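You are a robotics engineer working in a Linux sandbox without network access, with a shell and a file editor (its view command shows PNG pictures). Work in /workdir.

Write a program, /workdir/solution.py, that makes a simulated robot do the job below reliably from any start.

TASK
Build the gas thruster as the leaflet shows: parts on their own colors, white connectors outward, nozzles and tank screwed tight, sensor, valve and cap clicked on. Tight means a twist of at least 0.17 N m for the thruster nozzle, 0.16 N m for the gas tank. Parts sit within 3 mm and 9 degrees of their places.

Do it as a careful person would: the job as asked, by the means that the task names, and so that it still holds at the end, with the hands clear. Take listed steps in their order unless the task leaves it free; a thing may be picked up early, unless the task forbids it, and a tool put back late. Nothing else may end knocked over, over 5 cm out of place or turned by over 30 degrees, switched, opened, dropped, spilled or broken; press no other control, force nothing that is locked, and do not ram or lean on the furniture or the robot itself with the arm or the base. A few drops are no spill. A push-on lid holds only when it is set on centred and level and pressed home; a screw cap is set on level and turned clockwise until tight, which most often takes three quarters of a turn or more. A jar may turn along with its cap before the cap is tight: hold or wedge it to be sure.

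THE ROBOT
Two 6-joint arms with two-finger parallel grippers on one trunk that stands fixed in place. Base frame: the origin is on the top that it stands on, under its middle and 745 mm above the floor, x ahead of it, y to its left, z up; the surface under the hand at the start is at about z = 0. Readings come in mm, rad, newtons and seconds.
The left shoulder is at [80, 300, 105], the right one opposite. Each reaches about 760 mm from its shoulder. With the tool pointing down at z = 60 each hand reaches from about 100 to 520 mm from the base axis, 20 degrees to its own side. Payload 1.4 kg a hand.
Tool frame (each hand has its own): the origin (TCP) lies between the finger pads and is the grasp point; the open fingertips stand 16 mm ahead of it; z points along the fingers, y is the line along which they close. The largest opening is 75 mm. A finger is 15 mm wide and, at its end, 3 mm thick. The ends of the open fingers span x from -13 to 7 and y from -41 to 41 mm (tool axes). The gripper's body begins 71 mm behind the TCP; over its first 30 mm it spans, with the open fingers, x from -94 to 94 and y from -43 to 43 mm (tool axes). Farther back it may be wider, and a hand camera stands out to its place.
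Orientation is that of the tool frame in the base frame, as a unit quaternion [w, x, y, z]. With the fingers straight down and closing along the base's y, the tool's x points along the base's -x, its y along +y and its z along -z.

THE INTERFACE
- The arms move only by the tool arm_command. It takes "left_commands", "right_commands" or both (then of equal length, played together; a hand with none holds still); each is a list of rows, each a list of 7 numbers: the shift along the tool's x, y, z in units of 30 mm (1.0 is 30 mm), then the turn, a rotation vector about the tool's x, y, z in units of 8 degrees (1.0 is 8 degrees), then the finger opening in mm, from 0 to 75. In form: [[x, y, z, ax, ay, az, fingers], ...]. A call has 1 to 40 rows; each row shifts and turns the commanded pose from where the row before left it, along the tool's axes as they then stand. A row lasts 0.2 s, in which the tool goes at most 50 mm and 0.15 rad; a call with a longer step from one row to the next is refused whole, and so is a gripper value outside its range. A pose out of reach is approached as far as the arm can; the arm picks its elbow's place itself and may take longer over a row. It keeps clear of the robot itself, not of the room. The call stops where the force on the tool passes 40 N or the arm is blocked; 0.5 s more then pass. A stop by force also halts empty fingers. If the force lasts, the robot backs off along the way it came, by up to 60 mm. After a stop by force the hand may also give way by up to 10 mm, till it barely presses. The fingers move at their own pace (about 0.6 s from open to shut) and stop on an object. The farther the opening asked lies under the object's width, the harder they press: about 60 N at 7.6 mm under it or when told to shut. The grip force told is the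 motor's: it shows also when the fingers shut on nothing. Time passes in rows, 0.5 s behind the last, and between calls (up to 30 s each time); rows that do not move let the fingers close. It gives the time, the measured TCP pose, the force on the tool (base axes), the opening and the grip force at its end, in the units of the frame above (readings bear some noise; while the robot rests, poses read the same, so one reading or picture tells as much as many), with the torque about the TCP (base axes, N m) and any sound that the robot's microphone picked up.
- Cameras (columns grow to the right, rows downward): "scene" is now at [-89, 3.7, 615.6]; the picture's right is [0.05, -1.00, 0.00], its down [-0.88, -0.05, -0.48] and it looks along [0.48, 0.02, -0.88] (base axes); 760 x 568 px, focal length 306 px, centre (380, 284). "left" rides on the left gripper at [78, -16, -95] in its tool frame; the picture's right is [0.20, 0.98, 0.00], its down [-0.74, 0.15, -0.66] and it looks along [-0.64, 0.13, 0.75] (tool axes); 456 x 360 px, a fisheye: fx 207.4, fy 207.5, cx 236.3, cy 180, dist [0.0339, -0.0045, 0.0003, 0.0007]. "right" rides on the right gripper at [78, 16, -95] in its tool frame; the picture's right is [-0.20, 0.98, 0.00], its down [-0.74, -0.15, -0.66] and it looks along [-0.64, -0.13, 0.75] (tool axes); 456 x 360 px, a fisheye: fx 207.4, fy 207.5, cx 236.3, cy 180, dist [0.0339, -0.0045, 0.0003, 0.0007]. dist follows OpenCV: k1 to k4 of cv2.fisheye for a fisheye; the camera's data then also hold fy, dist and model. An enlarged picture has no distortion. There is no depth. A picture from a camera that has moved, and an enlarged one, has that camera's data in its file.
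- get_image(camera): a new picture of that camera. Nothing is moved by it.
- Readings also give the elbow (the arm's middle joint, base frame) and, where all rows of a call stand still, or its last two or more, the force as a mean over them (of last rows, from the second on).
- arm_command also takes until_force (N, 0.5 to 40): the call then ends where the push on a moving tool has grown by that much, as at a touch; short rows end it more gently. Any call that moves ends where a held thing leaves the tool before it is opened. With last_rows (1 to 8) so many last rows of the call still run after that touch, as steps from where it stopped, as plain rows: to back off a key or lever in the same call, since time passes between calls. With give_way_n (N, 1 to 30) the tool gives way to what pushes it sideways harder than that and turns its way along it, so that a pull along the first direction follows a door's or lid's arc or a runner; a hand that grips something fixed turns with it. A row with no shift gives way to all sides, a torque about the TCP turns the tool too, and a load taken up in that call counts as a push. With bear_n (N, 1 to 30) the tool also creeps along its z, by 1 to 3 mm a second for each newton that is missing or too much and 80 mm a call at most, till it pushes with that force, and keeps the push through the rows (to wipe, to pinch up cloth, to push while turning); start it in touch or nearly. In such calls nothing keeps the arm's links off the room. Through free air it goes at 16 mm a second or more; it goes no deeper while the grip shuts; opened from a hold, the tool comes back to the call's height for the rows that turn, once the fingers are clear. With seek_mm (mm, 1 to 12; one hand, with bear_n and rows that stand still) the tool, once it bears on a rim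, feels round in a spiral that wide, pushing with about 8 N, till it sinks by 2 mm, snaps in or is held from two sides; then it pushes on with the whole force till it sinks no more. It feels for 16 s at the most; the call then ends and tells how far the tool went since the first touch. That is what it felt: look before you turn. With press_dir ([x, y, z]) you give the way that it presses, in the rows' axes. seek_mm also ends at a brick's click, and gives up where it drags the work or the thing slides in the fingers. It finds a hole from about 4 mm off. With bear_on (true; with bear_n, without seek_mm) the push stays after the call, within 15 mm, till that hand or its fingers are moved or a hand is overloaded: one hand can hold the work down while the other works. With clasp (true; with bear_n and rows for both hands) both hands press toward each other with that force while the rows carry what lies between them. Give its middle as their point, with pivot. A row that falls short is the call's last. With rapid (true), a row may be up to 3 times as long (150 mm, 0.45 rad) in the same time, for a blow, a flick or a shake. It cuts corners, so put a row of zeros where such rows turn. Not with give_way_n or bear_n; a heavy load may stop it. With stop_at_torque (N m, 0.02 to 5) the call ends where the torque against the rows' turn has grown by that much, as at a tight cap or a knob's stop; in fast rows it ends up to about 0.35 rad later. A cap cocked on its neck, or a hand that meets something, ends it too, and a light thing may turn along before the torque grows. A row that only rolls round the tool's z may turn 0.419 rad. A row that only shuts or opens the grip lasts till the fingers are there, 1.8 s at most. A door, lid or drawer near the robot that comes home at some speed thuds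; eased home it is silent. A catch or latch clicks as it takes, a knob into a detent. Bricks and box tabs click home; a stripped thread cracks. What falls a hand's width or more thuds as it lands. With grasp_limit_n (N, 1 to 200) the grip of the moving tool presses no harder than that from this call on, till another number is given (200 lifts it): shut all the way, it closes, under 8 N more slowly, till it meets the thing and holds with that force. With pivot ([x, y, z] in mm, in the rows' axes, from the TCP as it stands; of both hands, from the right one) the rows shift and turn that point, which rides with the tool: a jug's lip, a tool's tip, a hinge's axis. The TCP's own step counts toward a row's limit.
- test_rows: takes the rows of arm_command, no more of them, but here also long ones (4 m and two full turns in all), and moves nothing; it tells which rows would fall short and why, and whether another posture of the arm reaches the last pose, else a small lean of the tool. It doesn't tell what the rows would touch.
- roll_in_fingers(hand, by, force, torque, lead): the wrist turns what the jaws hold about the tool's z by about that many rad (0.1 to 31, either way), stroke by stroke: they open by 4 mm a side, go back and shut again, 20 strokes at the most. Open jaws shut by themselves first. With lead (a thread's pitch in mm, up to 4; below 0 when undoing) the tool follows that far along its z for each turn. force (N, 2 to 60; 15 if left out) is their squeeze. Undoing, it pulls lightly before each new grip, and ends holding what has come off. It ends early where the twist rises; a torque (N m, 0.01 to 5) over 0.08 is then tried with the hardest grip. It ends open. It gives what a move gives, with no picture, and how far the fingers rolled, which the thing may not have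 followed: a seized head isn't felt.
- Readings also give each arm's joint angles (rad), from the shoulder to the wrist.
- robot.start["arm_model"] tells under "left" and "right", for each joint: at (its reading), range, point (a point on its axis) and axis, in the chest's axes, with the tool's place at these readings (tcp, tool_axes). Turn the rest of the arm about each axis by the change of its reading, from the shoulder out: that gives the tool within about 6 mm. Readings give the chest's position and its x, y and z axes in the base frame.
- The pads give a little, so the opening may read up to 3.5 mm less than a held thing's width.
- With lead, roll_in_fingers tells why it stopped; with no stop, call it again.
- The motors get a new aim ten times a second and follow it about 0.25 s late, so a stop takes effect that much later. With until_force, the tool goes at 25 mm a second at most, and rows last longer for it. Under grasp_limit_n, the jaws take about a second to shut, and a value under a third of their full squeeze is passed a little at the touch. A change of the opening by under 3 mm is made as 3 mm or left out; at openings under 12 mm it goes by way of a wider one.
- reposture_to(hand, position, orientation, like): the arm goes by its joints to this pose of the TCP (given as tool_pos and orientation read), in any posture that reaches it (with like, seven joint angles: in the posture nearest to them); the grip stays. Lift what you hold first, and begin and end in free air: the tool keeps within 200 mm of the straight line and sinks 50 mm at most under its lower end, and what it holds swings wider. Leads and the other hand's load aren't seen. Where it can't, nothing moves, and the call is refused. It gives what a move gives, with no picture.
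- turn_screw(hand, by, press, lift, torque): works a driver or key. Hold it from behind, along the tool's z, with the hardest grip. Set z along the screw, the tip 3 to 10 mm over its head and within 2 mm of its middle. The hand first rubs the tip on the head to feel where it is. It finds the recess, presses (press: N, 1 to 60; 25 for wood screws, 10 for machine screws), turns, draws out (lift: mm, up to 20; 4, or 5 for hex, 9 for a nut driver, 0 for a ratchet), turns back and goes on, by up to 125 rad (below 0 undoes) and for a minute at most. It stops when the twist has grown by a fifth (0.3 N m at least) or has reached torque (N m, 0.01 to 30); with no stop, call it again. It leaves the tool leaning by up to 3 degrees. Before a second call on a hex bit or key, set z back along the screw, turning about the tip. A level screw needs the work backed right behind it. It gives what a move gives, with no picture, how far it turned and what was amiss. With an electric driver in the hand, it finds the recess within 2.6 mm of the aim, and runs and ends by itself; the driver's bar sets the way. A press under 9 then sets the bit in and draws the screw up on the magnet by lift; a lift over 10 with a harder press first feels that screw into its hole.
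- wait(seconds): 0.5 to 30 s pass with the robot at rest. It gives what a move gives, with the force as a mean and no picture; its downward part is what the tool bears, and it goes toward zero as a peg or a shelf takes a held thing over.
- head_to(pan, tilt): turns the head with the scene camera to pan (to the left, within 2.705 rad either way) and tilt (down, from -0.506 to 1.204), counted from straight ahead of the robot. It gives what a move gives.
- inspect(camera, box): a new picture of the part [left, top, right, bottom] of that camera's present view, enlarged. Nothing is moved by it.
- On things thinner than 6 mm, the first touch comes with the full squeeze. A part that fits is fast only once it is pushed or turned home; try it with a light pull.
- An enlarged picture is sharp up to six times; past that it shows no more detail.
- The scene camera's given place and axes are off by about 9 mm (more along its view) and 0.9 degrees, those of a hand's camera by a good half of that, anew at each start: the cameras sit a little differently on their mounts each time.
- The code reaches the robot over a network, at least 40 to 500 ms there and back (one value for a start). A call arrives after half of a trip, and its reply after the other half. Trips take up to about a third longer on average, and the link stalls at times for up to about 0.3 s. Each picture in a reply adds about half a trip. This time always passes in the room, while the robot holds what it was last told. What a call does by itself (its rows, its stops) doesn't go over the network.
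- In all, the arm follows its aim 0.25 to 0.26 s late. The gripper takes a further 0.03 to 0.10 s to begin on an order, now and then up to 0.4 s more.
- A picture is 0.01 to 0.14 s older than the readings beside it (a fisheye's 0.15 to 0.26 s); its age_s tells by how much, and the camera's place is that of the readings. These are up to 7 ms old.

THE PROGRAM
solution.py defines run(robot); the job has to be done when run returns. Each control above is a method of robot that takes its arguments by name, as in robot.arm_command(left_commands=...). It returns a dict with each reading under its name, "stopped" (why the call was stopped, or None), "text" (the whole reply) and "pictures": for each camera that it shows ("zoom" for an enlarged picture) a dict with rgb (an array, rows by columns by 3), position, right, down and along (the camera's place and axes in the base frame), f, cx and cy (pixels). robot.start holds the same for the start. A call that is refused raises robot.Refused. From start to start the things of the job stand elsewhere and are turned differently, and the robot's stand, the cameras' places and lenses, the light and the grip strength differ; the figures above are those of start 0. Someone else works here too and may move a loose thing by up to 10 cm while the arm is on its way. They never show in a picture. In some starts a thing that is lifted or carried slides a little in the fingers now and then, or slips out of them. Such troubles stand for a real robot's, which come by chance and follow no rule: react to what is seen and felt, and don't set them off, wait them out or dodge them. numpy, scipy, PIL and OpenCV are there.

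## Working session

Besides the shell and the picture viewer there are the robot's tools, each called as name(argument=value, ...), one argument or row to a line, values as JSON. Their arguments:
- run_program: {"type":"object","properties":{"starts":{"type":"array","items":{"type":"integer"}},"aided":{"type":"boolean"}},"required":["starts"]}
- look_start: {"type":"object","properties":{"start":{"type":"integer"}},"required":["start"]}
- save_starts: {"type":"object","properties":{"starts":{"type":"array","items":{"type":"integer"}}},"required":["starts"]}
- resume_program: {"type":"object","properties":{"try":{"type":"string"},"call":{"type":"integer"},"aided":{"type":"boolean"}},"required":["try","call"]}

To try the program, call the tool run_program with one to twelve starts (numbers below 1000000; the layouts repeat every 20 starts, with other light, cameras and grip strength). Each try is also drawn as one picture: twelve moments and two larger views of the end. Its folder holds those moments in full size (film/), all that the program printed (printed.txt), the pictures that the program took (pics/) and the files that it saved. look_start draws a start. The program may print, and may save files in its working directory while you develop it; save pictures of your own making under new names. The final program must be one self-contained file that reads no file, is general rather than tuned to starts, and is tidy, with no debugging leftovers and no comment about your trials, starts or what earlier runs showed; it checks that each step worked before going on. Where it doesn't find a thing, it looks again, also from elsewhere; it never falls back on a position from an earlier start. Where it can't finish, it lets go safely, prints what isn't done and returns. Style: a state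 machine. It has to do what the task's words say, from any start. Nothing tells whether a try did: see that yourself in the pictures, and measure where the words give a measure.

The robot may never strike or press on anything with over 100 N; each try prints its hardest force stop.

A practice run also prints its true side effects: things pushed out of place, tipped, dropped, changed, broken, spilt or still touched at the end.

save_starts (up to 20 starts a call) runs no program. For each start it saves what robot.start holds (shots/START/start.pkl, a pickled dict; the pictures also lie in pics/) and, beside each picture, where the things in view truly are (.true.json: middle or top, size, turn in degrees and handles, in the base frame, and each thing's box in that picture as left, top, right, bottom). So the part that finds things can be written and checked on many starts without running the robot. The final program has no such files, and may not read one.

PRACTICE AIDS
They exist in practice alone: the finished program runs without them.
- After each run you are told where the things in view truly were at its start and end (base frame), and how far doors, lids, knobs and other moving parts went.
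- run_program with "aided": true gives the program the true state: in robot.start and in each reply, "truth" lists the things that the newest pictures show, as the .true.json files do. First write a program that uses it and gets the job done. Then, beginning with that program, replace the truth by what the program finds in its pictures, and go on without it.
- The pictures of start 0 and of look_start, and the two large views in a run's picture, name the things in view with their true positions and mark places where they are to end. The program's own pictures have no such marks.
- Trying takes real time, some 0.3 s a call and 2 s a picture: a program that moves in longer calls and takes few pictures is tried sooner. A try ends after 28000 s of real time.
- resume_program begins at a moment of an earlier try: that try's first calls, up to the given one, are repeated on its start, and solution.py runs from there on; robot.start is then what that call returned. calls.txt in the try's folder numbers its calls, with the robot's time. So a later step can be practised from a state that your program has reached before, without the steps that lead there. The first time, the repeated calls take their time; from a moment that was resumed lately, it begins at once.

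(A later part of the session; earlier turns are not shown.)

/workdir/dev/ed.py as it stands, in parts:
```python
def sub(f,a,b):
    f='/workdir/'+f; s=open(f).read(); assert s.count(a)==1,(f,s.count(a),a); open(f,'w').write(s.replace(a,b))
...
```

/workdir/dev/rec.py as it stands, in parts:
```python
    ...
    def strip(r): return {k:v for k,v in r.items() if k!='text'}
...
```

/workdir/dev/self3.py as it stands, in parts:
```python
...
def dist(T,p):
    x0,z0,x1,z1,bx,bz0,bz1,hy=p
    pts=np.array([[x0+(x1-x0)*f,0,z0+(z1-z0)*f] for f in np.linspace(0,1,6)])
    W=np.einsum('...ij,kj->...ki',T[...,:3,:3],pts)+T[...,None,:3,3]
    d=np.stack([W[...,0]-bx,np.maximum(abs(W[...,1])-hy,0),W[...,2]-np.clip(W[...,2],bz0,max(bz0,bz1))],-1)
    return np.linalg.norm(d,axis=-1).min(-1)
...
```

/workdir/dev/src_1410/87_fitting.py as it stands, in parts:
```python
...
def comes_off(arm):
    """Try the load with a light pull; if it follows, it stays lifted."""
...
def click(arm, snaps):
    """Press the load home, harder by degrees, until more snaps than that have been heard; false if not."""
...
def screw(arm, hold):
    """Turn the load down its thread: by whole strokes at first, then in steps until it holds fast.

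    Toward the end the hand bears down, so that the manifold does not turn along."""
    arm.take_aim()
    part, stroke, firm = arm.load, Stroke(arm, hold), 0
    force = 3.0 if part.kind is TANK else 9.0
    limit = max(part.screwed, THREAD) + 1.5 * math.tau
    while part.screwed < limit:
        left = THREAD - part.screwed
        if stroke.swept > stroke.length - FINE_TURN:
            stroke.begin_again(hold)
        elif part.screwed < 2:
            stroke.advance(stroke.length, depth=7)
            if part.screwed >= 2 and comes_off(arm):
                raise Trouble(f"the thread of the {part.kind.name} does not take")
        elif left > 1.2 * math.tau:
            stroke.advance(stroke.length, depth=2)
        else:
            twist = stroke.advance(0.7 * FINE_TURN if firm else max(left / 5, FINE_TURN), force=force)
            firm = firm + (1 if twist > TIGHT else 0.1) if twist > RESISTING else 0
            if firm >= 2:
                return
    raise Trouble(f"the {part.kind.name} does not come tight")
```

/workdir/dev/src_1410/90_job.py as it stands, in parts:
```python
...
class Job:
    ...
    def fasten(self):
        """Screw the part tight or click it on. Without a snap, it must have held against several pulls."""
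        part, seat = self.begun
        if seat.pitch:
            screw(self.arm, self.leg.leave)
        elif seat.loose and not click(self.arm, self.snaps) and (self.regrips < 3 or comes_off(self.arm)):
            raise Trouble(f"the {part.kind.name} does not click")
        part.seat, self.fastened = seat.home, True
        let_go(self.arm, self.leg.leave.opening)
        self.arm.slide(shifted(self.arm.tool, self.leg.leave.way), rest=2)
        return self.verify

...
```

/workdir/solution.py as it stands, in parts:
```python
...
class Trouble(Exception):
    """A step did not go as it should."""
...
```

View /workdir/runs/042_start209/film.png

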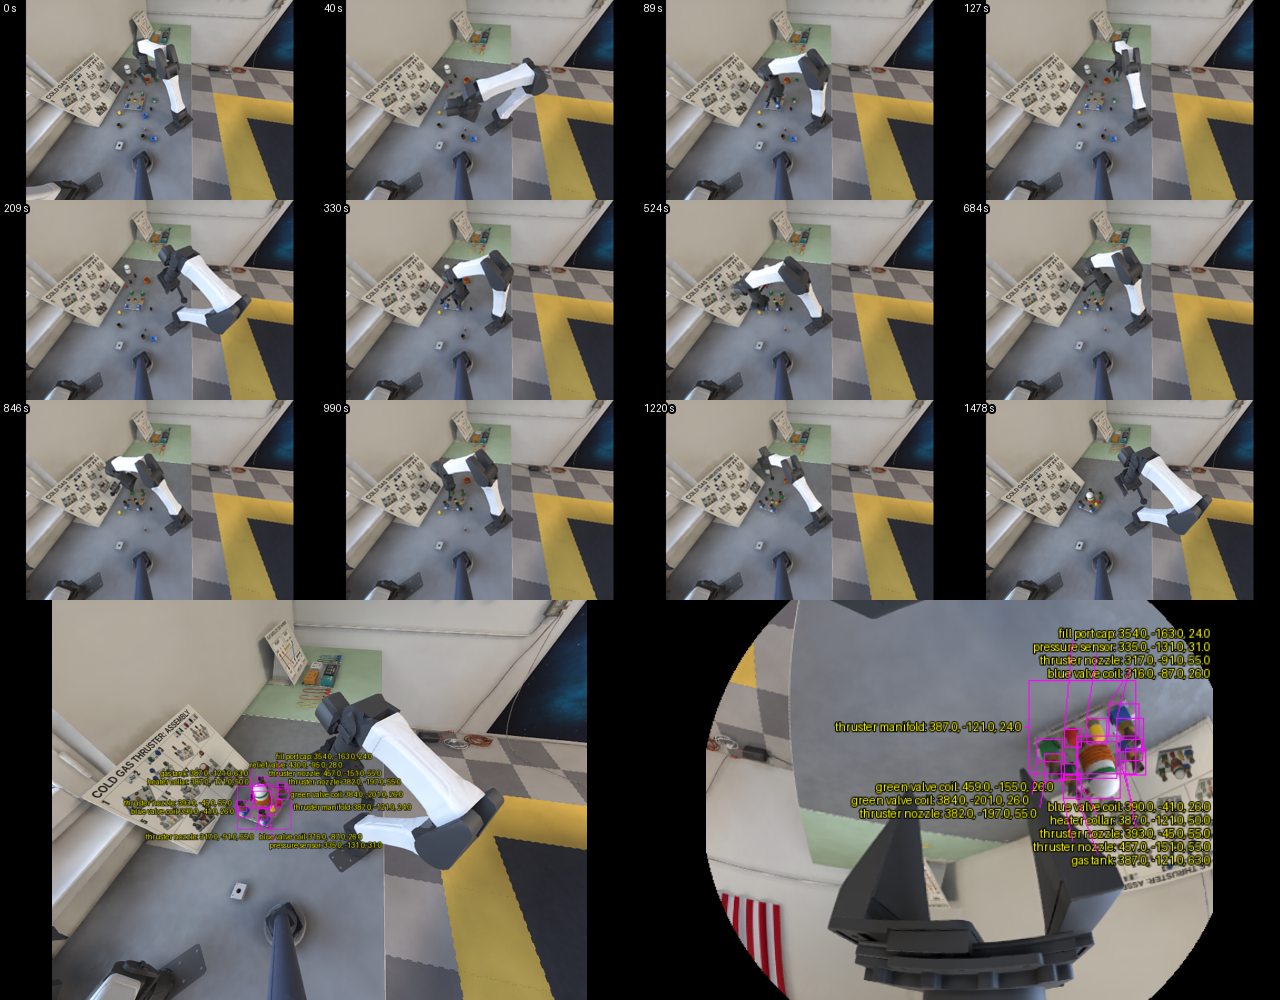

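```bash
cd /workdir && cat > dev/chk.py <<'EOF'
# usage: lines "start; manifold x y yaw; b x y z yaw; ... " from stdin
import sys,math
P={'b':[(-66.5,-44),(-66.5,44)],'g':[(66.5,-44),(66.5,44)],'n':[(x,y) for x in(-62,62) for y in(-44,44)],
   's':[(-19,-50)],'v':[(0,50)],'c':[(19,-50)],'f':[(0,0)],'t':[(0,0)],'h':[(0,0)]}
Z=dict(b=26,g=26,n=55,s=31,v=28,c=24,f=32,t=63,h=50)
for line in sys.stdin:
    if not line.strip(): continue
    name,m,*parts=[p.split() for p in line.split(';')]
    mx,my,a=map(float,m); c,s=math.cos(math.radians(a)),math.sin(math.radians(a)); worst=ang=0; used=set()
    for k,*v in parts:
        x,y,z,*r=map(float,v); lx,ly=c*(x-mx)+s*(y-my),-s*(x-mx)+c*(y-my)
        d,p=min((math.dist((lx,ly,z),(*p,Z[k])),p) for p in P[k]); used.add((k,p)); worst=max(worst,d)
        if k in 'bg': ang=max(ang,abs((r[0]-a-180*(k=='b')+180)%360-180))
    print(name[0],'seats',len(used),'worst mm %.1f'%worst,'coil deg',ang)
EOF
python3 dev/chk.py <<'EOF'
200;354 76 -92;b 400 141 26 86;b 313 143 26 88;g 396 8 26 -93;g 309 10 26 -92;f 354 76 32;h 355 76 50;n 400 137 55;n 312 139 55;n 309 15 55;n 397 13 55;t 354 76 63;s 305 96 31;v 404 74 28;c 304 58 24
201;408 -250 51;b 400 -329 26 -129;b 332 -274 26 -129;g 483 -226 26 51;g 416 -171 26 50;h 407 -249 50;n 481 -230 55;n 403 -326 55;n 413 -174 55;n 334 -270 55;t 408 -250 63;s 434 -296 31;v 369 -218 28;c 458 -267 24
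202;203 78 -66;b 215 157 26 114;b 136 121 26 113;g 190 0 26 -67;g 271 36 26 -66;h 203 79 50;n 188 4 55;n 137 117 55;n 217 153 55;n 268 40 55;t 203 78 63;s 149 75 31;v 248 99 28;c 165 40 24
203;281 -401 160;b 328 -466 26 -20;b 358 -383 26 -21;g 203 -420 26 160;g 233 -338 26 162;h 280 -401 50;n 354 -381 55;n 207 -422 55;n 237 -339 55;n 324 -464 55;t 281 -401 63;s 316 -361 31;v 264 -448 28;c 280 -348 24
204;279 -335 -39;b 256 -260 26 140;b 201 -327 26 139;g 359 -344 26 -40;g 303 -412 26 -40;h 280 -336 50;n 300 -409 55;n 355 -341 55;n 259 -262 55;n 204 -330 55;t 279 -335 63;s 233 -362 31;v 311 -297 28;c 263 -386 24
205;217 -167 124;b 291 -197 26 -56;b 219 -246 26 -56;g 216 -87 26 124;g 144 -137 26 123;f 217 -167 32;h 218 -167 50;n 146 -140 55;n 216 -243 55;n 289 -193 55;n 219 -91 55;t 217 -167 63;s 269 -154 31;v 176 -195 28;c 248 -123 24
206;177 124 47;b 99 106 26 -134;b 164 45 26 -134;g 191 203 26 46;g 254 142 26 46;f 177 124 32;h 177 124 50;n 251 139 55;n 102 109 55;n 166 49 55;n 187 199 55;t 177 124 63;s 200 76 31;v 141 158 28;c 226 103 24
207;400 215 7;b 339 164 26 -175;b 329 251 26 -174;g 471 179 26 6;g 461 266 26 6;f 400 215 32;h 399 215 50;n 333 251 55;n 344 164 55;n 456 266 55;n 467 179 55;t 400 215 63;s 387 163 31;v 394 265 28;c 425 168 24
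208;296 -285 119;b 366 -322 26 -62;b 289 -365 26 -62;g 225 -248 26 118;g 302 -206 26 120;f 295 -285 32;h 296 -285 50;n 227 -252 55;n 304 -209 55;n 364 -318 55;n 287 -360 55;t 296 -285 63;s 349 -277 31;v 252 -309 28;c 330 -244 24
209;387 -121 -59;b 316 -87 26 118;b 390 -41 26 121;g 459 -155 26 -60;g 384 -201 26 -59;h 387 -121 50;n 317 -91 55;n 393 -45 55;n 382 -197 55;n 457 -151 55;t 387 -121 63;s 335 -131 31;v 430 -95 28;c 354 -163 24
213;476 -208 18;b 426 -271 26 -163;b 399 -187 26 -163;g 525 -146 26 17;g 552 -229 26 18;f 476 -208 32;h 477 -209 50;n 521 -147 55;n 430 -269 55;n 403 -186 55;n 548 -231 55;t 476 -208 63;s 473 -262 31;v 460 -161 28;c 509 -250 24
218;494 -247 -137;b 572 -234 26 43;b 512 -170 26 43;g 415 -260 26 -138;g 475 -324 26 -137;f 494 -247 32;h 493 -247 50;n 478 -322 55;n 569 -237 55;n 418 -257 55;n 509 -173 55;t 494 -247 63;s 474 -198 31;v 528 -284 28;c 446 -224 24
EOF
python3 - <<'EOF'
exec(open('/workdir/dev/ed.py').read())
sub('src/87_fitting.py','''    Toward the end the hand bears down, so that the manifold does not turn along."""''',
'''    Toward the end the hand bears down, so that the manifold does not turn along. Gives the last twist."""''')
sub('src/87_fitting.py','''            if firm >= 2:
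                return
''','''            if firm >= 2:
                return twist
''')
sub('src/90_job.py','''            screw(self.arm, self.leg.leave)
        elif seat.loose and not click(self.arm, self.snaps) and (self.regrips < 3 or comes_off(self.arm)):
            raise Trouble(f"the {part.kind.name} does not click")
''','''            twist = screw(self.arm, self.leg.leave)
            print(f"The {part.kind.name} is tightened to a reading of {twist:.2f} N m.")
        elif seat.loose and click(self.arm, self.snaps):
            print(f"The {part.kind.name} has clicked on.")
        elif seat.loose and (self.regrips < 3 or comes_off(self.arm)):
            raise Trouble(f"the {part.kind.name} does not click")
''')
EOF
dev/mk.sh && diff dev/clean_1410.py solution.py; md5sum solution.py; cp solution.py dev/clean_1505.py
```

```text
200 seats 14 worst mm 1.7 coil deg 2.0
201 seats 13 worst mm 1.4 coil deg 1.0
202 seats 13 worst mm 1.2 coil deg 1.0
203 seats 13 worst mm 1.2 coil deg 2.0
204 seats 13 worst mm 1.5 coil deg 2.0
205 seats 14 worst mm 1.5 coil deg 1.0
206 seats 14 worst mm 1.0 coil deg 1.0
207 seats 14 worst mm 1.0 coil deg 2.0
208 seats 14 worst mm 1.0 coil deg 1.0
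209 seats 13 worst mm 1.0 coil deg 3.0
213 seats 14 worst mm 1.4 coil deg 1.0
218 seats 14 worst mm 1.0 coil deg 1.0
2593 solution.py
2325c2325
<     Toward the end the hand bears down, so that the manifold does not turn along."""
---
>     Toward the end the hand bears down, so that the manifold does not turn along. Gives the last twist."""
2344c2344
<                 return
---
>                 return twist
2489,2490c2489,2493
<             screw(self.arm, self.leg.leave)
<         elif seat.loose and not click(self.arm, self.snaps) and (self.regrips < 3 or comes_off(self.arm)):
---
>             twist = screw(self.arm, self.leg.leave)
>             print(f"The {part.kind.name} is tightened to a reading of {twist:.2f} N m.")
>         elif seat.loose and click(self.arm, self.snaps):
>             print(f"The {part.kind.name} has clicked on.")
>         elif seat.loose and (self.regrips < 3 or comes_off(self.arm)):
d5aea4b66fe99055e87d99ee732e7524  solution.py
```

run_program(
  starts=[210,211,212,214,215,216,217,219,220,223,229,233],
)

```text
start 210: the program ran to its end; ended at 1652 s after 911 calls; force stops 0; side effects: none; picture: runs/043_start210/film.png
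truly, at the start (base frame, mm): thruster manifold middle [228.0, 195.0, 24.0], turned 169.0 degrees; blue valve coil middle [626.0, 140.0, 12.0], turned 111.0 degrees; blue valve coil middle [404.0, 260.0, 12.0], turned 46.0 degrees; green valve coil middle [350.0, 312.0, 12.0], turned 37.0 degrees; green valve coil middle [92.0, -77.0, 12.0], turned -4.0 degrees; bronze filter middle [455.0, 375.0, 18.0], turned -139.0 degrees; heater collar middle [8.0, -120.0, 14.0], turned -68.0 degrees; thruster nozzle middle [513.0, 250.0, 17.0], turned 102.0 degrees; thruster nozzle middle [447.0, 297.0, 17.0], turned -53.0 degrees; thruster nozzle middle [213.0, -92.0, 17.0], turned -132.0 degrees; thruster nozzle middle [246.0, -3.0, 17.0], turned 42.0 degrees; gas tank middle [117.0, 23.0, 49.0], turned 25.0 degrees; pressure sensor middle [463.0, 132.0, 17.0], turned 65.0 degrees; relief valve middle [625.0, 228.0, 14.0], turned -73.0 degrees; fill port cap middle [391.0, 139.0, 10.0], turned -26.0 degrees; leaflet middle [458.0, -75.0, 133.0], turned -134.0 degrees
truly, at the end (base frame, mm): thruster manifold middle [228.0, 197.0, 24.0], turned 161.0 degrees; blue valve coil middle [276.0, 134.0, 26.0], turned -19.0 degrees; blue valve coil middle [304.0, 217.0, 26.0], turned -20.0 degrees; green valve coil middle [179.0, 261.0, 26.0], turned 160.0 degrees; green valve coil middle [150.0, 177.0, 26.0], turned 161.0 degrees; bronze filter middle [228.0, 198.0, 32.0], turned -158.0 degrees; heater collar middle [228.0, 198.0, 50.0], turned 126.0 degrees; thruster nozzle middle [183.0, 259.0, 55.0], turned -99.0 degrees; thruster nozzle middle [272.0, 136.0, 55.0], turned 75.0 degrees; thruster nozzle middle [155.0, 176.0, 55.0], turned -2.0 degrees; thruster nozzle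 middle [301.0, 219.0, 55.0], turned -157.0 degrees; gas tank middle [228.0, 197.0, 63.0], turned 70.0 degrees; pressure sensor middle [262.0, 239.0, 31.0], turned -74.0 degrees; relief valve middle [212.0, 150.0, 28.0], turned -151.0 degrees; fill port cap middle [226.0, 251.0, 24.0], turned 31.0 degrees; leaflet middle [458.0, -75.0, 133.0], turned -134.0 degrees
Trouble: the blue coil is not where it was.
Trouble: the blue coil or something by it is in the way of the fingers.
Trouble: the blue coil had to be drawn over the table.
The nozzle is tightened to a reading of 0.33 N m.
The nozzle is tightened to a reading of 0.38 N m.
The nozzle is tightened to a reading of 0.39 N m.
The nozzle is tightened to a reading of 0.40 N m.
The cap has clicked on.
The sensor has clicked on.
The valve has clicked on.
The tank is tightened to a reading of 0.33 N m.
The thruster is built.

start 211: the program ran to its end; ended at 1564 s after 851 calls; force stops 0; side effects: none; picture: runs/043_start211/film.png
truly, at the start (base frame, mm): thruster manifold middle [332.0, -96.0, 24.0], turned -49.0 degrees; blue valve coil middle [238.0, -195.0, 12.0], turned 37.0 degrees; blue valve coil middle [143.0, -167.0, 12.0], turned 94.0 degrees; green valve coil middle [505.0, -133.0, 12.0], turned 56.0 degrees; green valve coil middle [327.0, -316.0, 12.0], turned 171.0 degrees; bronze filter middle [61.0, -119.0, 18.0], turned 1.0 degrees; heater collar middle [500.0, -249.0, 14.0], turned 56.0 degrees; thruster nozzle middle [306.0, 50.0, 17.0], turned -12.0 degrees; thruster nozzle middle [365.0, 19.0, 17.0], turned 138.0 degrees; thruster nozzle middle [410.0, -8.0, 17.0], turned -1.0 degrees; thruster nozzle middle [309.0, -422.0, 17.0], turned -114.0 degrees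; gas tank middle [658.0, -260.0, 49.0], turned 107.0 degrees; pressure sensor middle [291.0, 112.0, 17.0], turned -58.0 degrees; relief valve middle [135.0, 174.0, 14.0], turned 151.0 degrees; fill port cap middle [389.0, -197.0, 10.0], turned 152.0 degrees; leaflet middle [549.0, 59.0, 133.0], turned -45.0 degrees
truly, at the end (base frame, mm): thruster manifold middle [331.0, -97.0, 24.0], turned -50.0 degrees; blue valve coil middle [256.0, -75.0, 26.0], turned 131.0 degrees; blue valve coil middle [323.0, -18.0, 26.0], turned 129.0 degrees; green valve coil middle [340.0, -176.0, 26.0], turned -50.0 degrees; green valve coil middle [408.0, -120.0, 26.0], turned -50.0 degrees; heater collar middle [331.0, -97.0, 50.0], turned 156.0 degrees; thruster nozzle middle [325.0, -21.0, 55.0], turned -16.0 degrees; thruster nozzle middle [405.0, -116.0, 55.0], turned -91.0 degrees; thruster nozzle middle [338.0, -173.0, 55.0], turned 177.0 degrees; thruster nozzle middle [258.0, -78.0, 55.0], turned 33.0 degrees; gas tank middle [331.0, -97.0, 63.0], turned -152.0 degrees; pressure sensor middle [281.0, -115.0, 31.0], turned -63.0 degrees; relief valve middle [370.0, -65.0, 28.0], turned -123.0 degrees; fill port cap middle [305.0, -144.0, 24.0], turned -49.0 degrees; leaflet middle [549.0, 59.0, 133.0], turned -45.0 degrees
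The nozzle is tightened to a reading of 0.39 N m.
The nozzle is tightened to a reading of 0.37 N m.
The nozzle is tightened to a reading of 0.33 N m.
The nozzle is tightened to a reading of 0.35 N m.
The valve has clicked on.
The sensor has clicked on.
The cap has clicked on.
The tank is tightened to a reading of 0.33 N m.
The thruster is built.

start 212: the program ran to its end; ended at 1640 s after 995 calls; force stops 0; side effects: none; picture: runs/043_start212/film.png
truly, at the start (base frame, mm): thruster manifold middle [330.0, 107.0, 24.0], turned -179.0 degrees; blue valve coil middle [568.0, 372.0, 12.0], turned 143.0 degrees; blue valve coil middle [312.0, 236.0, 12.0], turned 37.0 degrees; green valve coil middle [155.0, -105.0, 12.0], turned 48.0 degrees; green valve coil middle [335.0, -343.0, 12.0], turned 5.0 degrees; bronze filter middle [296.0, 392.0, 18.0], turned 154.0 degrees; heater collar middle [151.0, 42.0, 14.0], turned 75.0 degrees; thruster nozzle middle [322.0, 322.0, 17.0], turned -10.0 degrees; thruster nozzle middle [400.0, 323.0, 17.0], turned 35.0 degrees; thruster nozzle middle [236.0, -162.0, 17.0], turned -103.0 degrees; thruster nozzle middle [360.0, -240.0, 17.0], turned -88.0 degrees; gas tank middle [278.0, -233.0, 49.0], turned -133.0 degrees; pressure sensor middle [371.0, 412.0, 17.0], turned -85.0 degrees; relief valve middle [204.0, 233.0, 14.0], turned -54.0 degrees; fill port cap middle [408.0, 6.0, 10.0], turned 25.0 degrees; leaflet middle [547.0, 98.0, 133.0], turned -86.0 degrees
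truly, at the end (base frame, mm): thruster manifold middle [327.0, 107.0, 24.0], turned 178.0 degrees; blue valve coil middle [393.0, 61.0, 26.0], turned 1.0 degrees; blue valve coil middle [395.0, 149.0, 26.0], turned -3.0 degrees; green valve coil middle [259.0, 65.0, 26.0], turned 178.0 degrees; green valve coil middle [263.0, 153.0, 26.0], turned 178.0 degrees; bronze filter middle [327.0, 107.0, 32.0], turned 47.0 degrees; heater collar middle [327.0, 108.0, 50.0], turned 87.0 degrees; thruster nozzle middle [264.0, 65.0, 55.0], turned -31.0 degrees; thruster nozzle middle [391.0, 149.0, 55.0], turned -14.0 degrees; thruster nozzle middle [267.0, 153.0, 55.0], turned -109.0 degrees; thruster nozzle middle [388.0, 61.0, 55.0], turned 11.0 degrees; gas tank middle [327.0, 107.0, 63.0], turned -46.0 degrees; pressure sensor middle [348.0, 157.0, 31.0], turned 137.0 degrees; relief valve middle [326.0, 57.0, 28.0], turned -133.0 degrees; fill port cap middle [310.0, 158.0, 24.0], turned 158.0 degrees; yellow plug middle [243.0, -588.0, 7.0], turned -90.0 degrees
The nozzle is tightened to a reading of 0.42 N m.
The nozzle is tightened to a reading of 0.38 N m.
The nozzle is tightened to a reading of 0.37 N m.
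The nozzle is tightened to a reading of 0.44 N m.
The valve has clicked on.
The cap has clicked on.
The sensor has clicked on.
The tank is tightened to a reading of 0.77 N m.
The thruster is built.

start 214: the program ran to its end; ended at 1472 s after 853 calls; force stops 1, the hardest at 40 N; side effects: none; picture: runs/043_start214/film.png
truly, at the start (base frame, mm): thruster manifold middle [344.0, -141.0, 24.0], turned -43.0 degrees; blue valve coil middle [301.0, 77.0, 12.0], turned 60.0 degrees; blue valve coil middle [361.0, -16.0, 12.0], turned -135.0 degrees; green valve coil middle [243.0, -255.0, 12.0], turned 105.0 degrees; green valve coil middle [276.0, -376.0, 12.0], turned 150.0 degrees; bronze filter middle [144.0, -118.0, 18.0], turned 154.0 degrees; heater collar middle [509.0, -286.0, 14.0], turned -105.0 degrees; thruster nozzle middle [179.0, 227.0, 17.0], turned 5.0 degrees; thruster nozzle middle [247.0, -36.0, 17.0], turned -90.0 degrees; thruster nozzle middle [337.0, -387.0, 17.0], turned -128.0 degrees; thruster nozzle middle [380.0, -316.0, 17.0], turned 160.0 degrees; gas tank middle [604.0, -350.0, 49.0], turned -120.0 degrees; pressure sensor middle [106.0, -80.0, 17.0], turned 57.0 degrees; relief valve middle [292.0, -15.0, 14.0], turned -66.0 degrees; fill port cap middle [207.0, -59.0, 10.0], turned -38.0 degrees; leaflet middle [551.0, 40.0, 133.0], turned -49.0 degrees
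truly, at the end (base frame, mm): thruster manifold middle [340.0, -139.0, 24.0], turned -46.0 degrees; blue valve coil middle [325.0, -61.0, 26.0], turned 135.0 degrees; blue valve coil middle [262.0, -122.0, 26.0], turned 133.0 degrees; green valve coil middle [354.0, -218.0, 26.0], turned -46.0 degrees; green valve coil middle [417.0, -156.0, 26.0], turned -47.0 degrees; heater collar middle [339.0, -140.0, 50.0], turned -91.0 degrees; thruster nozzle middle [414.0, -153.0, 55.0], turned -56.0 degrees; thruster nozzle middle [351.0, -214.0, 55.0], turned -102.0 degrees; thruster nozzle middle [328.0, -64.0, 55.0], turned 14.0 degrees; thruster nozzle middle [265.0, -125.0, 55.0], turned -84.0 degrees; gas tank middle [340.0, -139.0, 63.0], turned -31.0 degrees; pressure sensor middle [290.0, -160.0, 31.0], turned -64.0 degrees; relief valve middle [376.0, -104.0, 28.0], turned -126.0 degrees; fill port cap middle [317.0, -188.0, 24.0], turned 35.0 degrees
Trouble: the nozzle is not where it was.
The nozzle is tightened to a reading of 0.41 N m.
The nozzle is tightened to a reading of 0.43 N m.
The nozzle is tightened to a reading of 0.41 N m.
The nozzle is tightened to a reading of 0.37 N m.
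The sensor has clicked on.
The valve has clicked on.
The cap has clicked on.
The tank is tightened to a reading of 0.59 N m.
The thruster is built.

start 215: the program ran to its end; ended at 1400 s after 808 calls; force stops 0; side effects: none; picture: runs/043_start215/film.png
truly, at the start (base frame, mm): thruster manifold middle [297.0, -315.0, 24.0], turned 4.0 degrees; blue valve coil middle [382.0, -53.0, 12.0], turned 37.0 degrees; blue valve coil middle [393.0, -199.0, 12.0], turned 130.0 degrees; green valve coil middle [644.0, -468.0, 12.0], turned -80.0 degrees; green valve coil middle [481.0, -117.0, 12.0], turned 1.0 degrees; bronze filter middle [277.0, -135.0, 18.0], turned 120.0 degrees; heater collar middle [615.0, -351.0, 14.0], turned 139.0 degrees; thruster nozzle middle [287.0, 109.0, 17.0], turned 166.0 degrees; thruster nozzle middle [234.0, -120.0, 17.0], turned -52.0 degrees; thruster nozzle middle [423.0, -147.0, 17.0], turned -127.0 degrees; thruster nozzle middle [425.0, -452.0, 17.0], turned -29.0 degrees; gas tank middle [466.0, -246.0, 49.0], turned 154.0 degrees; pressure sensor middle [313.0, -59.0, 17.0], turned 21.0 degrees; relief valve middle [205.0, -149.0, 14.0], turned 155.0 degrees; fill port cap middle [605.0, -426.0, 10.0], turned -166.0 degrees; leaflet middle [578.0, 32.0, 133.0], turned -45.0 degrees
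truly, at the end (base frame, mm): thruster manifold middle [294.0, -311.0, 24.0], turned 0.0 degrees; blue valve coil middle [228.0, -267.0, 26.0], turned -180.0 degrees; blue valve coil middle [228.0, -356.0, 26.0], turned -178.0 degrees; green valve coil middle [361.0, -266.0, 26.0], turned 0.0 degrees; green valve coil middle [361.0, -355.0, 26.0], turned 0.0 degrees; heater collar middle [294.0, -310.0, 50.0], turned 64.0 degrees; thruster nozzle middle [356.0, -266.0, 55.0], turned -77.0 degrees; thruster nozzle middle [357.0, -354.0, 55.0], turned -70.0 degrees; thruster nozzle middle [233.0, -355.0, 55.0], turned 19.0 degrees; thruster nozzle middle [232.0, -267.0, 55.0], turned 119.0 degrees; gas tank middle [294.0, -311.0, 63.0], turned -11.0 degrees; pressure sensor middle [276.0, -361.0, 31.0], turned -10.0 degrees; relief valve middle [294.0, -261.0, 28.0], turned 170.0 degrees; fill port cap middle [314.0, -361.0, 24.0], turned -122.0 degrees
The nozzle is tightened to a reading of 0.41 N m.
Trouble: the nozzle is not where it was.
The nozzle is tightened to a reading of 0.41 N m.
The nozzle is tightened to a reading of 0.42 N m.
The nozzle is tightened to a reading of 0.35 N m.
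The sensor has clicked on.
The valve has clicked on.
The cap has clicked on.
The tank is tightened to a reading of 0.45 N m.
The thruster is built.

start 216: the program ran to its end; ended at 1658 s after 911 calls; force stops 0; side effects: none; picture: runs/043_start216/film.png
truly, at the start (base frame, mm): thruster manifold middle [384.0, -116.0, 24.0], turned -123.0 degrees; blue valve coil middle [324.0, 51.0, 12.0], turned 19.0 degrees; blue valve coil middle [142.0, 104.0, 12.0], turned 94.0 degrees; green valve coil middle [602.0, -237.0, 12.0], turned 74.0 degrees; green valve coil middle [634.0, -283.0, 12.0], turned 42.0 degrees; bronze filter middle [181.0, -142.0, 18.0], turned 83.0 degrees; heater collar middle [486.0, -511.0, 14.0], turned 60.0 degrees; thruster nozzle middle [300.0, -259.0, 17.0], turned 128.0 degrees; thruster nozzle middle [244.0, -221.0, 17.0], turned 35.0 degrees; thruster nozzle middle [466.0, -347.0, 17.0], turned 118.0 degrees; thruster nozzle middle [366.0, -354.0, 17.0], turned 86.0 degrees; gas tank middle [519.0, -307.0, 49.0], turned 149.0 degrees; pressure sensor middle [126.0, -158.0, 17.0], turned 37.0 degrees; relief valve middle [342.0, 102.0, 14.0], turned -100.0 degrees; leaflet middle [607.0, -1.0, 133.0], turned -45.0 degrees
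truly, at the end (base frame, mm): thruster manifold middle [379.0, -110.0, 24.0], turned -125.0 degrees; blue valve coil middle [380.0, -30.0, 26.0], turned 55.0 degrees; blue valve coil middle [453.0, -81.0, 26.0], turned 52.0 degrees; green valve coil middle [304.0, -139.0, 26.0], turned -130.0 degrees; green valve coil middle [377.0, -190.0, 26.0], turned -126.0 degrees; heater collar middle [378.0, -110.0, 50.0], turned 101.0 degrees; thruster nozzle middle [307.0, -135.0, 55.0], turned -133.0 degrees; thruster nozzle middle [379.0, -186.0, 55.0], turned 74.0 degrees; thruster nozzle middle [450.0, -84.0, 55.0], turned -36.0 degrees; thruster nozzle middle [378.0, -34.0, 55.0], turned -127.0 degrees; gas tank middle [379.0, -110.0, 63.0], turned -109.0 degrees; pressure sensor middle [349.0, -65.0, 31.0], turned -147.0 degrees; relief valve middle [420.0, -138.0, 28.0], turned 76.0 degrees; fill port cap middle [327.0, -97.0, 24.0], turned -82.0 degrees; scorched rotor middle [-131.0, 194.0, 8.0], turned -45.0 degrees; leaflet middle [-153.0, 526.0, 133.0], turned -45.0 degrees
Trouble: the green coil or something by it is in the way of the fingers.
The nozzle is tightened to a reading of 0.44 N m.
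The nozzle is tightened to a reading of 0.40 N m.
The nozzle is tightened to a reading of 0.38 N m.
The nozzle is tightened to a reading of 0.38 N m.
The cap has clicked on.
The valve has clicked on.
The sensor has clicked on.
Trouble: the tank is not where it was.
The tank is tightened to a reading of 0.64 N m.
The thruster is built.

start 217: the program ran to its end; ended at 2062 s after 1145 calls; force stops 0; side effects: none; picture: runs/043_start217/film.png
truly, at the start (base frame, mm): thruster manifold middle [435.0, -131.0, 24.0], turned -99.0 degrees; blue valve coil middle [264.0, -198.0, 12.0], turned -6.0 degrees; blue valve coil middle [387.0, -284.0, 12.0], turned 43.0 degrees; green valve coil middle [605.0, -221.0, 12.0], turned -154.0 degrees; green valve coil middle [562.0, -519.0, 12.0], turned 5.0 degrees; bronze filter middle [268.0, 16.0, 18.0], turned -102.0 degrees; heater collar middle [473.0, -415.0, 14.0], turned -60.0 degrees; thruster nozzle middle [385.0, 134.0, 17.0], turned -65.0 degrees; thruster nozzle middle [165.0, -138.0, 17.0], turned -154.0 degrees; thruster nozzle middle [556.0, -277.0, 17.0], turned 171.0 degrees; thruster nozzle middle [712.0, -307.0, 17.0], turned -96.0 degrees; gas tank middle [296.0, -361.0, 49.0], turned -12.0 degrees; pressure sensor middle [319.0, -217.0, 17.0], turned -79.0 degrees; relief valve middle [224.0, -103.0, 14.0], turned -141.0 degrees; fill port cap middle [611.0, -301.0, 10.0], turned -130.0 degrees; leaflet middle [607.0, -1.0, 133.0], turned -45.0 degrees
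truly, at the end (base frame, mm): thruster manifold middle [433.0, -131.0, 24.0], turned -98.0 degrees; blue valve coil middle [399.0, -59.0, 26.0], turned 81.0 degrees; blue valve coil middle [486.0, -72.0, 26.0], turned 82.0 degrees; green valve coil middle [467.0, -202.0, 26.0], turned -99.0 degrees; green valve coil middle [380.0, -190.0, 26.0], turned -98.0 degrees; bronze filter middle [433.0, -130.0, 32.0], turned 71.0 degrees; heater collar middle [433.0, -131.0, 50.0], turned -8.0 degrees; thruster nozzle middle [398.0, -63.0, 55.0], turned -48.0 degrees; thruster nozzle middle [380.0, -186.0, 55.0], turned -134.0 degrees; thruster nozzle middle [467.0, -198.0, 55.0], turned -180.0 degrees; thruster nozzle middle [485.0, -76.0, 55.0], turned -75.0 degrees; gas tank middle [433.0, -131.0, 63.0], turned 72.0 degrees; pressure sensor middle [386.0, -105.0, 31.0], turned -102.0 degrees; relief valve middle [482.0, -138.0, 28.0], turned -180.0 degrees; fill port cap middle [381.0, -142.0, 24.0], turned -143.0 degrees; scorched rotor middle [-131.0, 194.0, 8.0], turned -45.0 degrees
Trouble: the green coil has left the fingers.
The nozzle is tightened to a reading of 0.42 N m.
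Trouble: the nozzle is not where it was.
The nozzle is tightened to a reading of 0.57 N m.
The nozzle is tightened to a reading of 0.44 N m.
The nozzle is tightened to a reading of 0.42 N m.
The sensor has clicked on.
The valve has clicked on.
Trouble: the cap is not where it was.
The cap has clicked on.
The tank is tightened to a reading of 0.33 N m.
The thruster is built.

start 219: the program ran to its end; ended at 1842 s after 951 calls; force stops 0; side effects: none; picture: runs/043_start219/film.png
truly, at the start (base frame, mm): thruster manifold middle [432.0, -321.0, 24.0], turned 37.0 degrees; blue valve coil middle [247.0, -185.0, 12.0], turned 157.0 degrees; blue valve coil middle [231.0, -279.0, 12.0], turned 53.0 degrees; green valve coil middle [198.0, -149.0, 12.0], turned -20.0 degrees; green valve coil middle [293.0, -302.0, 12.0], turned -135.0 degrees; bronze filter middle [107.0, -53.0, 18.0], turned 31.0 degrees; heater collar middle [571.0, -248.0, 14.0], turned 145.0 degrees; thruster nozzle middle [531.0, -139.0, 17.0], turned 142.0 degrees; thruster nozzle middle [349.0, -23.0, 17.0], turned -107.0 degrees; thruster nozzle middle [675.0, -470.0, 17.0], turned -17.0 degrees; gas tank middle [412.0, -111.0, 49.0], turned -110.0 degrees; pressure sensor middle [290.0, 3.0, 17.0], turned 140.0 degrees; relief valve middle [78.0, -128.0, 14.0], turned 47.0 degrees; fill port cap middle [650.0, -427.0, 10.0], turned -78.0 degrees; leaflet middle [595.0, 5.0, 133.0], turned -45.0 degrees
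truly, at the end (base frame, mm): thruster manifold middle [428.0, -346.0, 24.0], turned 19.0 degrees; blue valve coil middle [350.0, -326.0, 26.0], turned -161.0 degrees; blue valve coil middle [380.0, -410.0, 26.0], turned -162.0 degrees; green valve coil middle [475.0, -282.0, 26.0], turned 20.0 degrees; green valve coil middle [505.0, -365.0, 26.0], turned 20.0 degrees; heater collar middle [427.0, -346.0, 50.0], turned 89.0 degrees; thruster nozzle middle [355.0, -325.0, 55.0], turned -126.0 degrees; thruster nozzle middle [384.0, -408.0, 55.0], turned 165.0 degrees; thruster nozzle middle [501.0, -367.0, 55.0], turned -49.0 degrees; thruster nozzle middle [472.0, -284.0, 55.0], turned -2.0 degrees; gas tank middle [428.0, -346.0, 63.0], turned -91.0 degrees; pressure sensor middle [426.0, -400.0, 31.0], turned 160.0 degrees; relief valve middle [411.0, -299.0, 28.0], turned 82.0 degrees; fill port cap middle [462.0, -387.0, 24.0], turned -164.0 degrees
Trouble: the blue coil lies another way than it seemed.
The nozzle is tightened to a reading of 0.37 N m.
The nozzle is tightened to a reading of 0.34 N m.
The nozzle is tightened to a reading of 0.42 N m.
The nozzle is tightened to a reading of 0.47 N m.
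The sensor has clicked on.
The valve has clicked on.
Trouble: the cap or something by it is in the way of the fingers.
The cap has clicked on.
The tank is tightened to a reading of 0.49 N m.
The thruster is built.

start 220: the program ran to its end; ended at 1575 s after 894 calls; force stops 0; side effects: none; picture: runs/043_start220/film.png
truly, at the start (base frame, mm): thruster manifold middle [353.0, 74.0, 24.0], turned -91.0 degrees; blue valve coil middle [364.0, 248.0, 12.0], turned 1.0 degrees; blue valve coil middle [210.0, 10.0, 12.0], turned 163.0 degrees; green valve coil middle [465.0, 48.0, 12.0], turned 161.0 degrees; green valve coil middle [270.0, -259.0, 12.0], turned 58.0 degrees; bronze filter middle [425.0, 430.0, 18.0], turned -13.0 degrees; heater collar middle [441.0, -151.0, 14.0], turned -121.0 degrees; thruster nozzle middle [317.0, 300.0, 17.0], turned -169.0 degrees; thruster nozzle middle [245.0, 369.0, 17.0], turned 15.0 degrees; thruster nozzle middle [160.0, -58.0, 17.0], turned -139.0 degrees; thruster nozzle middle [424.0, -313.0, 17.0], turned -108.0 degrees; gas tank middle [155.0, -185.0, 49.0], turned 10.0 degrees; pressure sensor middle [482.0, 146.0, 17.0], turned 150.0 degrees; relief valve middle [380.0, 190.0, 14.0], turned -137.0 degrees; fill port cap middle [304.0, -82.0, 10.0], turned -146.0 degrees; leaflet middle [620.0, 101.0, 133.0], turned -89.0 degrees
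truly, at the end (base frame, mm): thruster manifold middle [356.0, 82.0, 24.0], turned -94.0 degrees; blue valve coil middle [405.0, 145.0, 26.0], turned 85.0 degrees; blue valve coil middle [317.0, 151.0, 26.0], turned 85.0 degrees; green valve coil middle [395.0, 12.0, 26.0], turned -95.0 degrees; green valve coil middle [307.0, 18.0, 26.0], turned -95.0 degrees; bronze filter middle [356.0, 82.0, 32.0], turned 29.0 degrees; heater collar middle [356.0, 81.0, 50.0], turned -125.0 degrees; thruster nozzle middle [404.0, 140.0, 55.0], turned -115.0 degrees; thruster nozzle middle [317.0, 147.0, 55.0], turned 55.0 degrees; thruster nozzle middle [308.0, 23.0, 55.0], turned -146.0 degrees; thruster nozzle middle [395.0, 17.0, 55.0], turned -41.0 degrees; gas tank middle [356.0, 82.0, 63.0], turned 126.0 degrees; pressure sensor middle [307.0, 104.0, 31.0], turned 176.0 degrees; relief valve middle [406.0, 78.0, 28.0], turned 129.0 degrees; fill port cap middle [305.0, 66.0, 24.0], turned -90.0 degrees; yellow plug middle [293.0, -638.0, 7.0], turned -90.0 degrees
The nozzle is tightened to a reading of 0.34 N m.
The nozzle is tightened to a reading of 0.41 N m.
The nozzle is tightened to a reading of 0.43 N m.
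The nozzle is tightened to a reading of 0.44 N m.
The sensor has clicked on.
The valve has clicked on.
The cap has clicked on.
The tank is tightened to a reading of 0.51 N m.
The thruster is built.

start 223: the program ran to its end; ended at 1859 s after 1175 calls; force stops 0; side effects: none; picture: runs/043_start223/film.png
truly, at the start (base frame, mm): thruster manifold middle [278.0, -404.0, 24.0], turned 163.0 degrees; blue valve coil middle [151.0, -248.0, 12.0], turned -70.0 degrees; blue valve coil middle [434.0, -67.0, 12.0], turned 121.0 degrees; green valve coil middle [447.0, -635.0, 12.0], turned 147.0 degrees; green valve coil middle [298.0, -550.0, 12.0], turned -24.0 degrees; bronze filter middle [364.0, -264.0, 18.0], turned -144.0 degrees; thruster nozzle middle [459.0, -168.0, 17.0], turned -149.0 degrees; thruster nozzle middle [306.0, 94.0, 17.0], turned 110.0 degrees; thruster nozzle middle [291.0, -608.0, 17.0], turned 35.0 degrees; thruster nozzle middle [392.0, -618.0, 17.0], turned -14.0 degrees; gas tank middle [438.0, -489.0, 49.0], turned 16.0 degrees; pressure sensor middle [377.0, 67.0, 17.0], turned -24.0 degrees; relief valve middle [384.0, -131.0, 14.0], turned -80.0 degrees; fill port cap middle [206.0, -237.0, 10.0], turned -120.0 degrees; scorched rotor middle [245.0, 330.0, 8.0], turned -90.0 degrees; leaflet middle [464.0, 580.0, 133.0], turned -90.0 degrees
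truly, at the end (base frame, mm): thruster manifold middle [279.0, -404.0, 24.0], turned 162.0 degrees; blue valve coil middle [328.0, -465.0, 26.0], turned -18.0 degrees; blue valve coil middle [356.0, -382.0, 26.0], turned -18.0 degrees; green valve coil middle [202.0, -426.0, 26.0], turned 162.0 degrees; green valve coil middle [229.0, -342.0, 26.0], turned 163.0 degrees; heater collar middle [279.0, -404.0, 50.0], turned -164.0 degrees; thruster nozzle middle [351.0, -381.0, 55.0], turned -11.0 degrees; thruster nozzle middle [206.0, -427.0, 55.0], turned -135.0 degrees; thruster nozzle middle [233.0, -343.0, 55.0], turned -149.0 degrees; thruster nozzle middle [324.0, -465.0, 55.0], turned -169.0 degrees; gas tank middle [279.0, -404.0, 63.0], turned 93.0 degrees; pressure sensor middle [312.0, -362.0, 31.0], turned -101.0 degrees; relief valve middle [263.0, -451.0, 28.0], turned -157.0 degrees; fill port cap middle [276.0, -350.0, 24.0], turned -138.0 degrees; scorched rotor middle [245.0, 330.0, 8.0], turned -90.0 degrees; leaflet middle [464.0, 580.0, 133.0], turned -90.0 degrees
Trouble: the blue coil or something by it is in the way of the fingers.
Trouble: the blue coil did not come between the fingers.
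The nozzle is tightened to a reading of 0.34 N m.
The nozzle is tightened to a reading of 0.48 N m.
The nozzle is tightened to a reading of 0.44 N m.
The nozzle is tightened to a reading of 0.38 N m.
The valve has clicked on.
The cap has clicked on.
The sensor has clicked on.
The tank is tightened to a reading of 0.69 N m.
Trouble: the collar is not where it was.
Trouble: the collar or something by it is in the way of the fingers.
The thruster is built.

start 229: the program ran to its end; ended at 1752 s after 857 calls; force stops 0; side effects: none; picture: runs/043_start229/film.png
truly, at the start (base frame, mm): thruster manifold middle [386.0, -145.0, 24.0], turned -42.0 degrees; blue valve coil middle [231.0, -144.0, 12.0], turned -80.0 degrees; blue valve coil middle [70.0, -109.0, 12.0], turned -109.0 degrees; green valve coil middle [308.0, -263.0, 12.0], turned 158.0 degrees; green valve coil middle [487.0, -409.0, 12.0], turned -62.0 degrees; bronze filter middle [144.0, -96.0, 18.0], turned 174.0 degrees; heater collar middle [525.0, -330.0, 14.0], turned -20.0 degrees; thruster nozzle middle [260.0, 27.0, 17.0], turned 42.0 degrees; thruster nozzle middle [114.0, -64.0, 17.0], turned -169.0 degrees; thruster nozzle middle [592.0, -202.0, 17.0], turned -74.0 degrees; thruster nozzle middle [642.0, -271.0, 17.0], turned -51.0 degrees; gas tank middle [721.0, -239.0, 49.0], turned 153.0 degrees; pressure sensor middle [347.0, -8.0, 17.0], turned -144.0 degrees; relief valve middle [254.0, -204.0, 14.0], turned -172.0 degrees; fill port cap middle [562.0, -149.0, 10.0], turned 69.0 degrees; leaflet middle [549.0, 58.0, 133.0], turned -46.0 degrees
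truly, at the end (base frame, mm): thruster manifold middle [384.0, -149.0, 24.0], turned -51.0 degrees; blue valve coil middle [308.0, -126.0, 26.0], turned 130.0 degrees; blue valve coil middle [376.0, -70.0, 26.0], turned 129.0 degrees; green valve coil middle [460.0, -173.0, 26.0], turned -51.0 degrees; green valve coil middle [392.0, -228.0, 26.0], turned -51.0 degrees; heater collar middle [383.0, -149.0, 50.0], turned -56.0 degrees; thruster nozzle middle [311.0, -129.0, 55.0], turned 80.0 degrees; thruster nozzle middle [379.0, -74.0, 55.0], turned -134.0 degrees; thruster nozzle middle [389.0, -225.0, 55.0], turned -6.0 degrees; thruster nozzle middle [457.0, -170.0, 55.0], turned 15.0 degrees; gas tank middle [384.0, -149.0, 63.0], turned -128.0 degrees; pressure sensor middle [333.0, -166.0, 31.0], turned 60.0 degrees; relief valve middle [423.0, -118.0, 28.0], turned -148.0 degrees; fill port cap middle [357.0, -196.0, 24.0], turned -13.0 degrees; leaflet middle [549.0, 58.0, 133.0], turned -46.0 degrees
Trouble: the green coil lies another way than it seemed.
The nozzle is tightened to a reading of 0.34 N m.
The nozzle is tightened to a reading of 0.37 N m.
The nozzle is tightened to a reading of 0.40 N m.
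The nozzle is tightened to a reading of 0.40 N m.
The valve has clicked on.
The sensor has clicked on.
The cap has clicked on.
The tank is tightened to a reading of 0.45 N m.
The thruster is built.

start 233: the program ran to its end; ended at 2159 s after 1175 calls; force stops 0; side effects: none; picture: runs/043_start233/film.png
truly, at the start (base frame, mm): thruster manifold middle [481.0, -216.0, 24.0], turned 24.0 degrees; blue valve coil middle [264.0, -57.0, 12.0], turned 77.0 degrees; blue valve coil middle [318.0, -116.0, 12.0], turned -44.0 degrees; green valve coil middle [544.0, -405.0, 12.0], turned 172.0 degrees; green valve coil middle [753.0, -423.0, 12.0], turned 71.0 degrees; bronze filter middle [294.0, 89.0, 18.0], turned 129.0 degrees; heater collar middle [789.0, -226.0, 14.0], turned 66.0 degrees; thruster nozzle middle [395.0, -394.0, 17.0], turned -3.0 degrees; thruster nozzle middle [165.0, -16.0, 17.0], turned -149.0 degrees; thruster nozzle middle [342.0, -282.0, 17.0], turned 19.0 degrees; thruster nozzle middle [446.0, -483.0, 17.0], turned -115.0 degrees; gas tank middle [614.0, -548.0, 49.0], turned -116.0 degrees; pressure sensor middle [297.0, -318.0, 17.0], turned -58.0 degrees; relief valve middle [422.0, -68.0, 14.0], turned -101.0 degrees; fill port cap middle [385.0, -98.0, 10.0], turned 170.0 degrees; leaflet middle [563.0, 26.0, 133.0], turned -43.0 degrees
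truly, at the end (base frame, mm): thruster manifold middle [481.0, -210.0, 24.0], turned 17.0 degrees; blue valve coil middle [430.0, -273.0, 26.0], turned -161.0 degrees; blue valve coil middle [404.0, -188.0, 26.0], turned -163.0 degrees; green valve coil middle [531.0, -148.0, 26.0], turned 17.0 degrees; green valve coil middle [557.0, -233.0, 26.0], turned 18.0 degrees; bronze filter middle [480.0, -210.0, 32.0], turned 70.0 degrees; heater collar middle [480.0, -209.0, 50.0], turned -137.0 degrees; thruster nozzle middle [527.0, -150.0, 55.0], turned 59.0 degrees; thruster nozzle middle [435.0, -271.0, 55.0], turned -133.0 degrees; thruster nozzle middle [408.0, -187.0, 55.0], turned 112.0 degrees; thruster nozzle middle [553.0, -234.0, 55.0], turned -56.0 degrees; gas tank middle [481.0, -210.0, 63.0], turned -24.0 degrees; pressure sensor middle [477.0, -264.0, 31.0], turned -100.0 degrees; relief valve middle [466.0, -163.0, 28.0], turned -143.0 degrees; fill port cap middle [514.0, -252.0, 24.0], turned -7.0 degrees
Trouble: the green coil had to be drawn over the table.
Trouble: the collar had to be drawn over the table.
Trouble: the collar had to be drawn over the table.
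Trouble: the collar had to be drawn over the table.
Trouble: the green coil or something by it is in the way of the fingers.
Trouble: the green coil did not come between the fingers.
Trouble: the green coil did not come between the fingers.
Trouble: the green coil sticks 23 mm over its seat.
Trouble: the green coil sticks 23 mm over its seat.
The nozzle is tightened to a reading of 0.39 N m.
The nozzle is tightened to a reading of 0.38 N m.
The nozzle is tightened to a reading of 0.40 N m.
The nozzle is tightened to a reading of 0.36 N m.
The valve has clicked on.
The sensor has clicked on.
The cap has clicked on.
The tank is tightened to a reading of 0.55 N m.
Trouble: the collar is not home.
The thruster is built.
```

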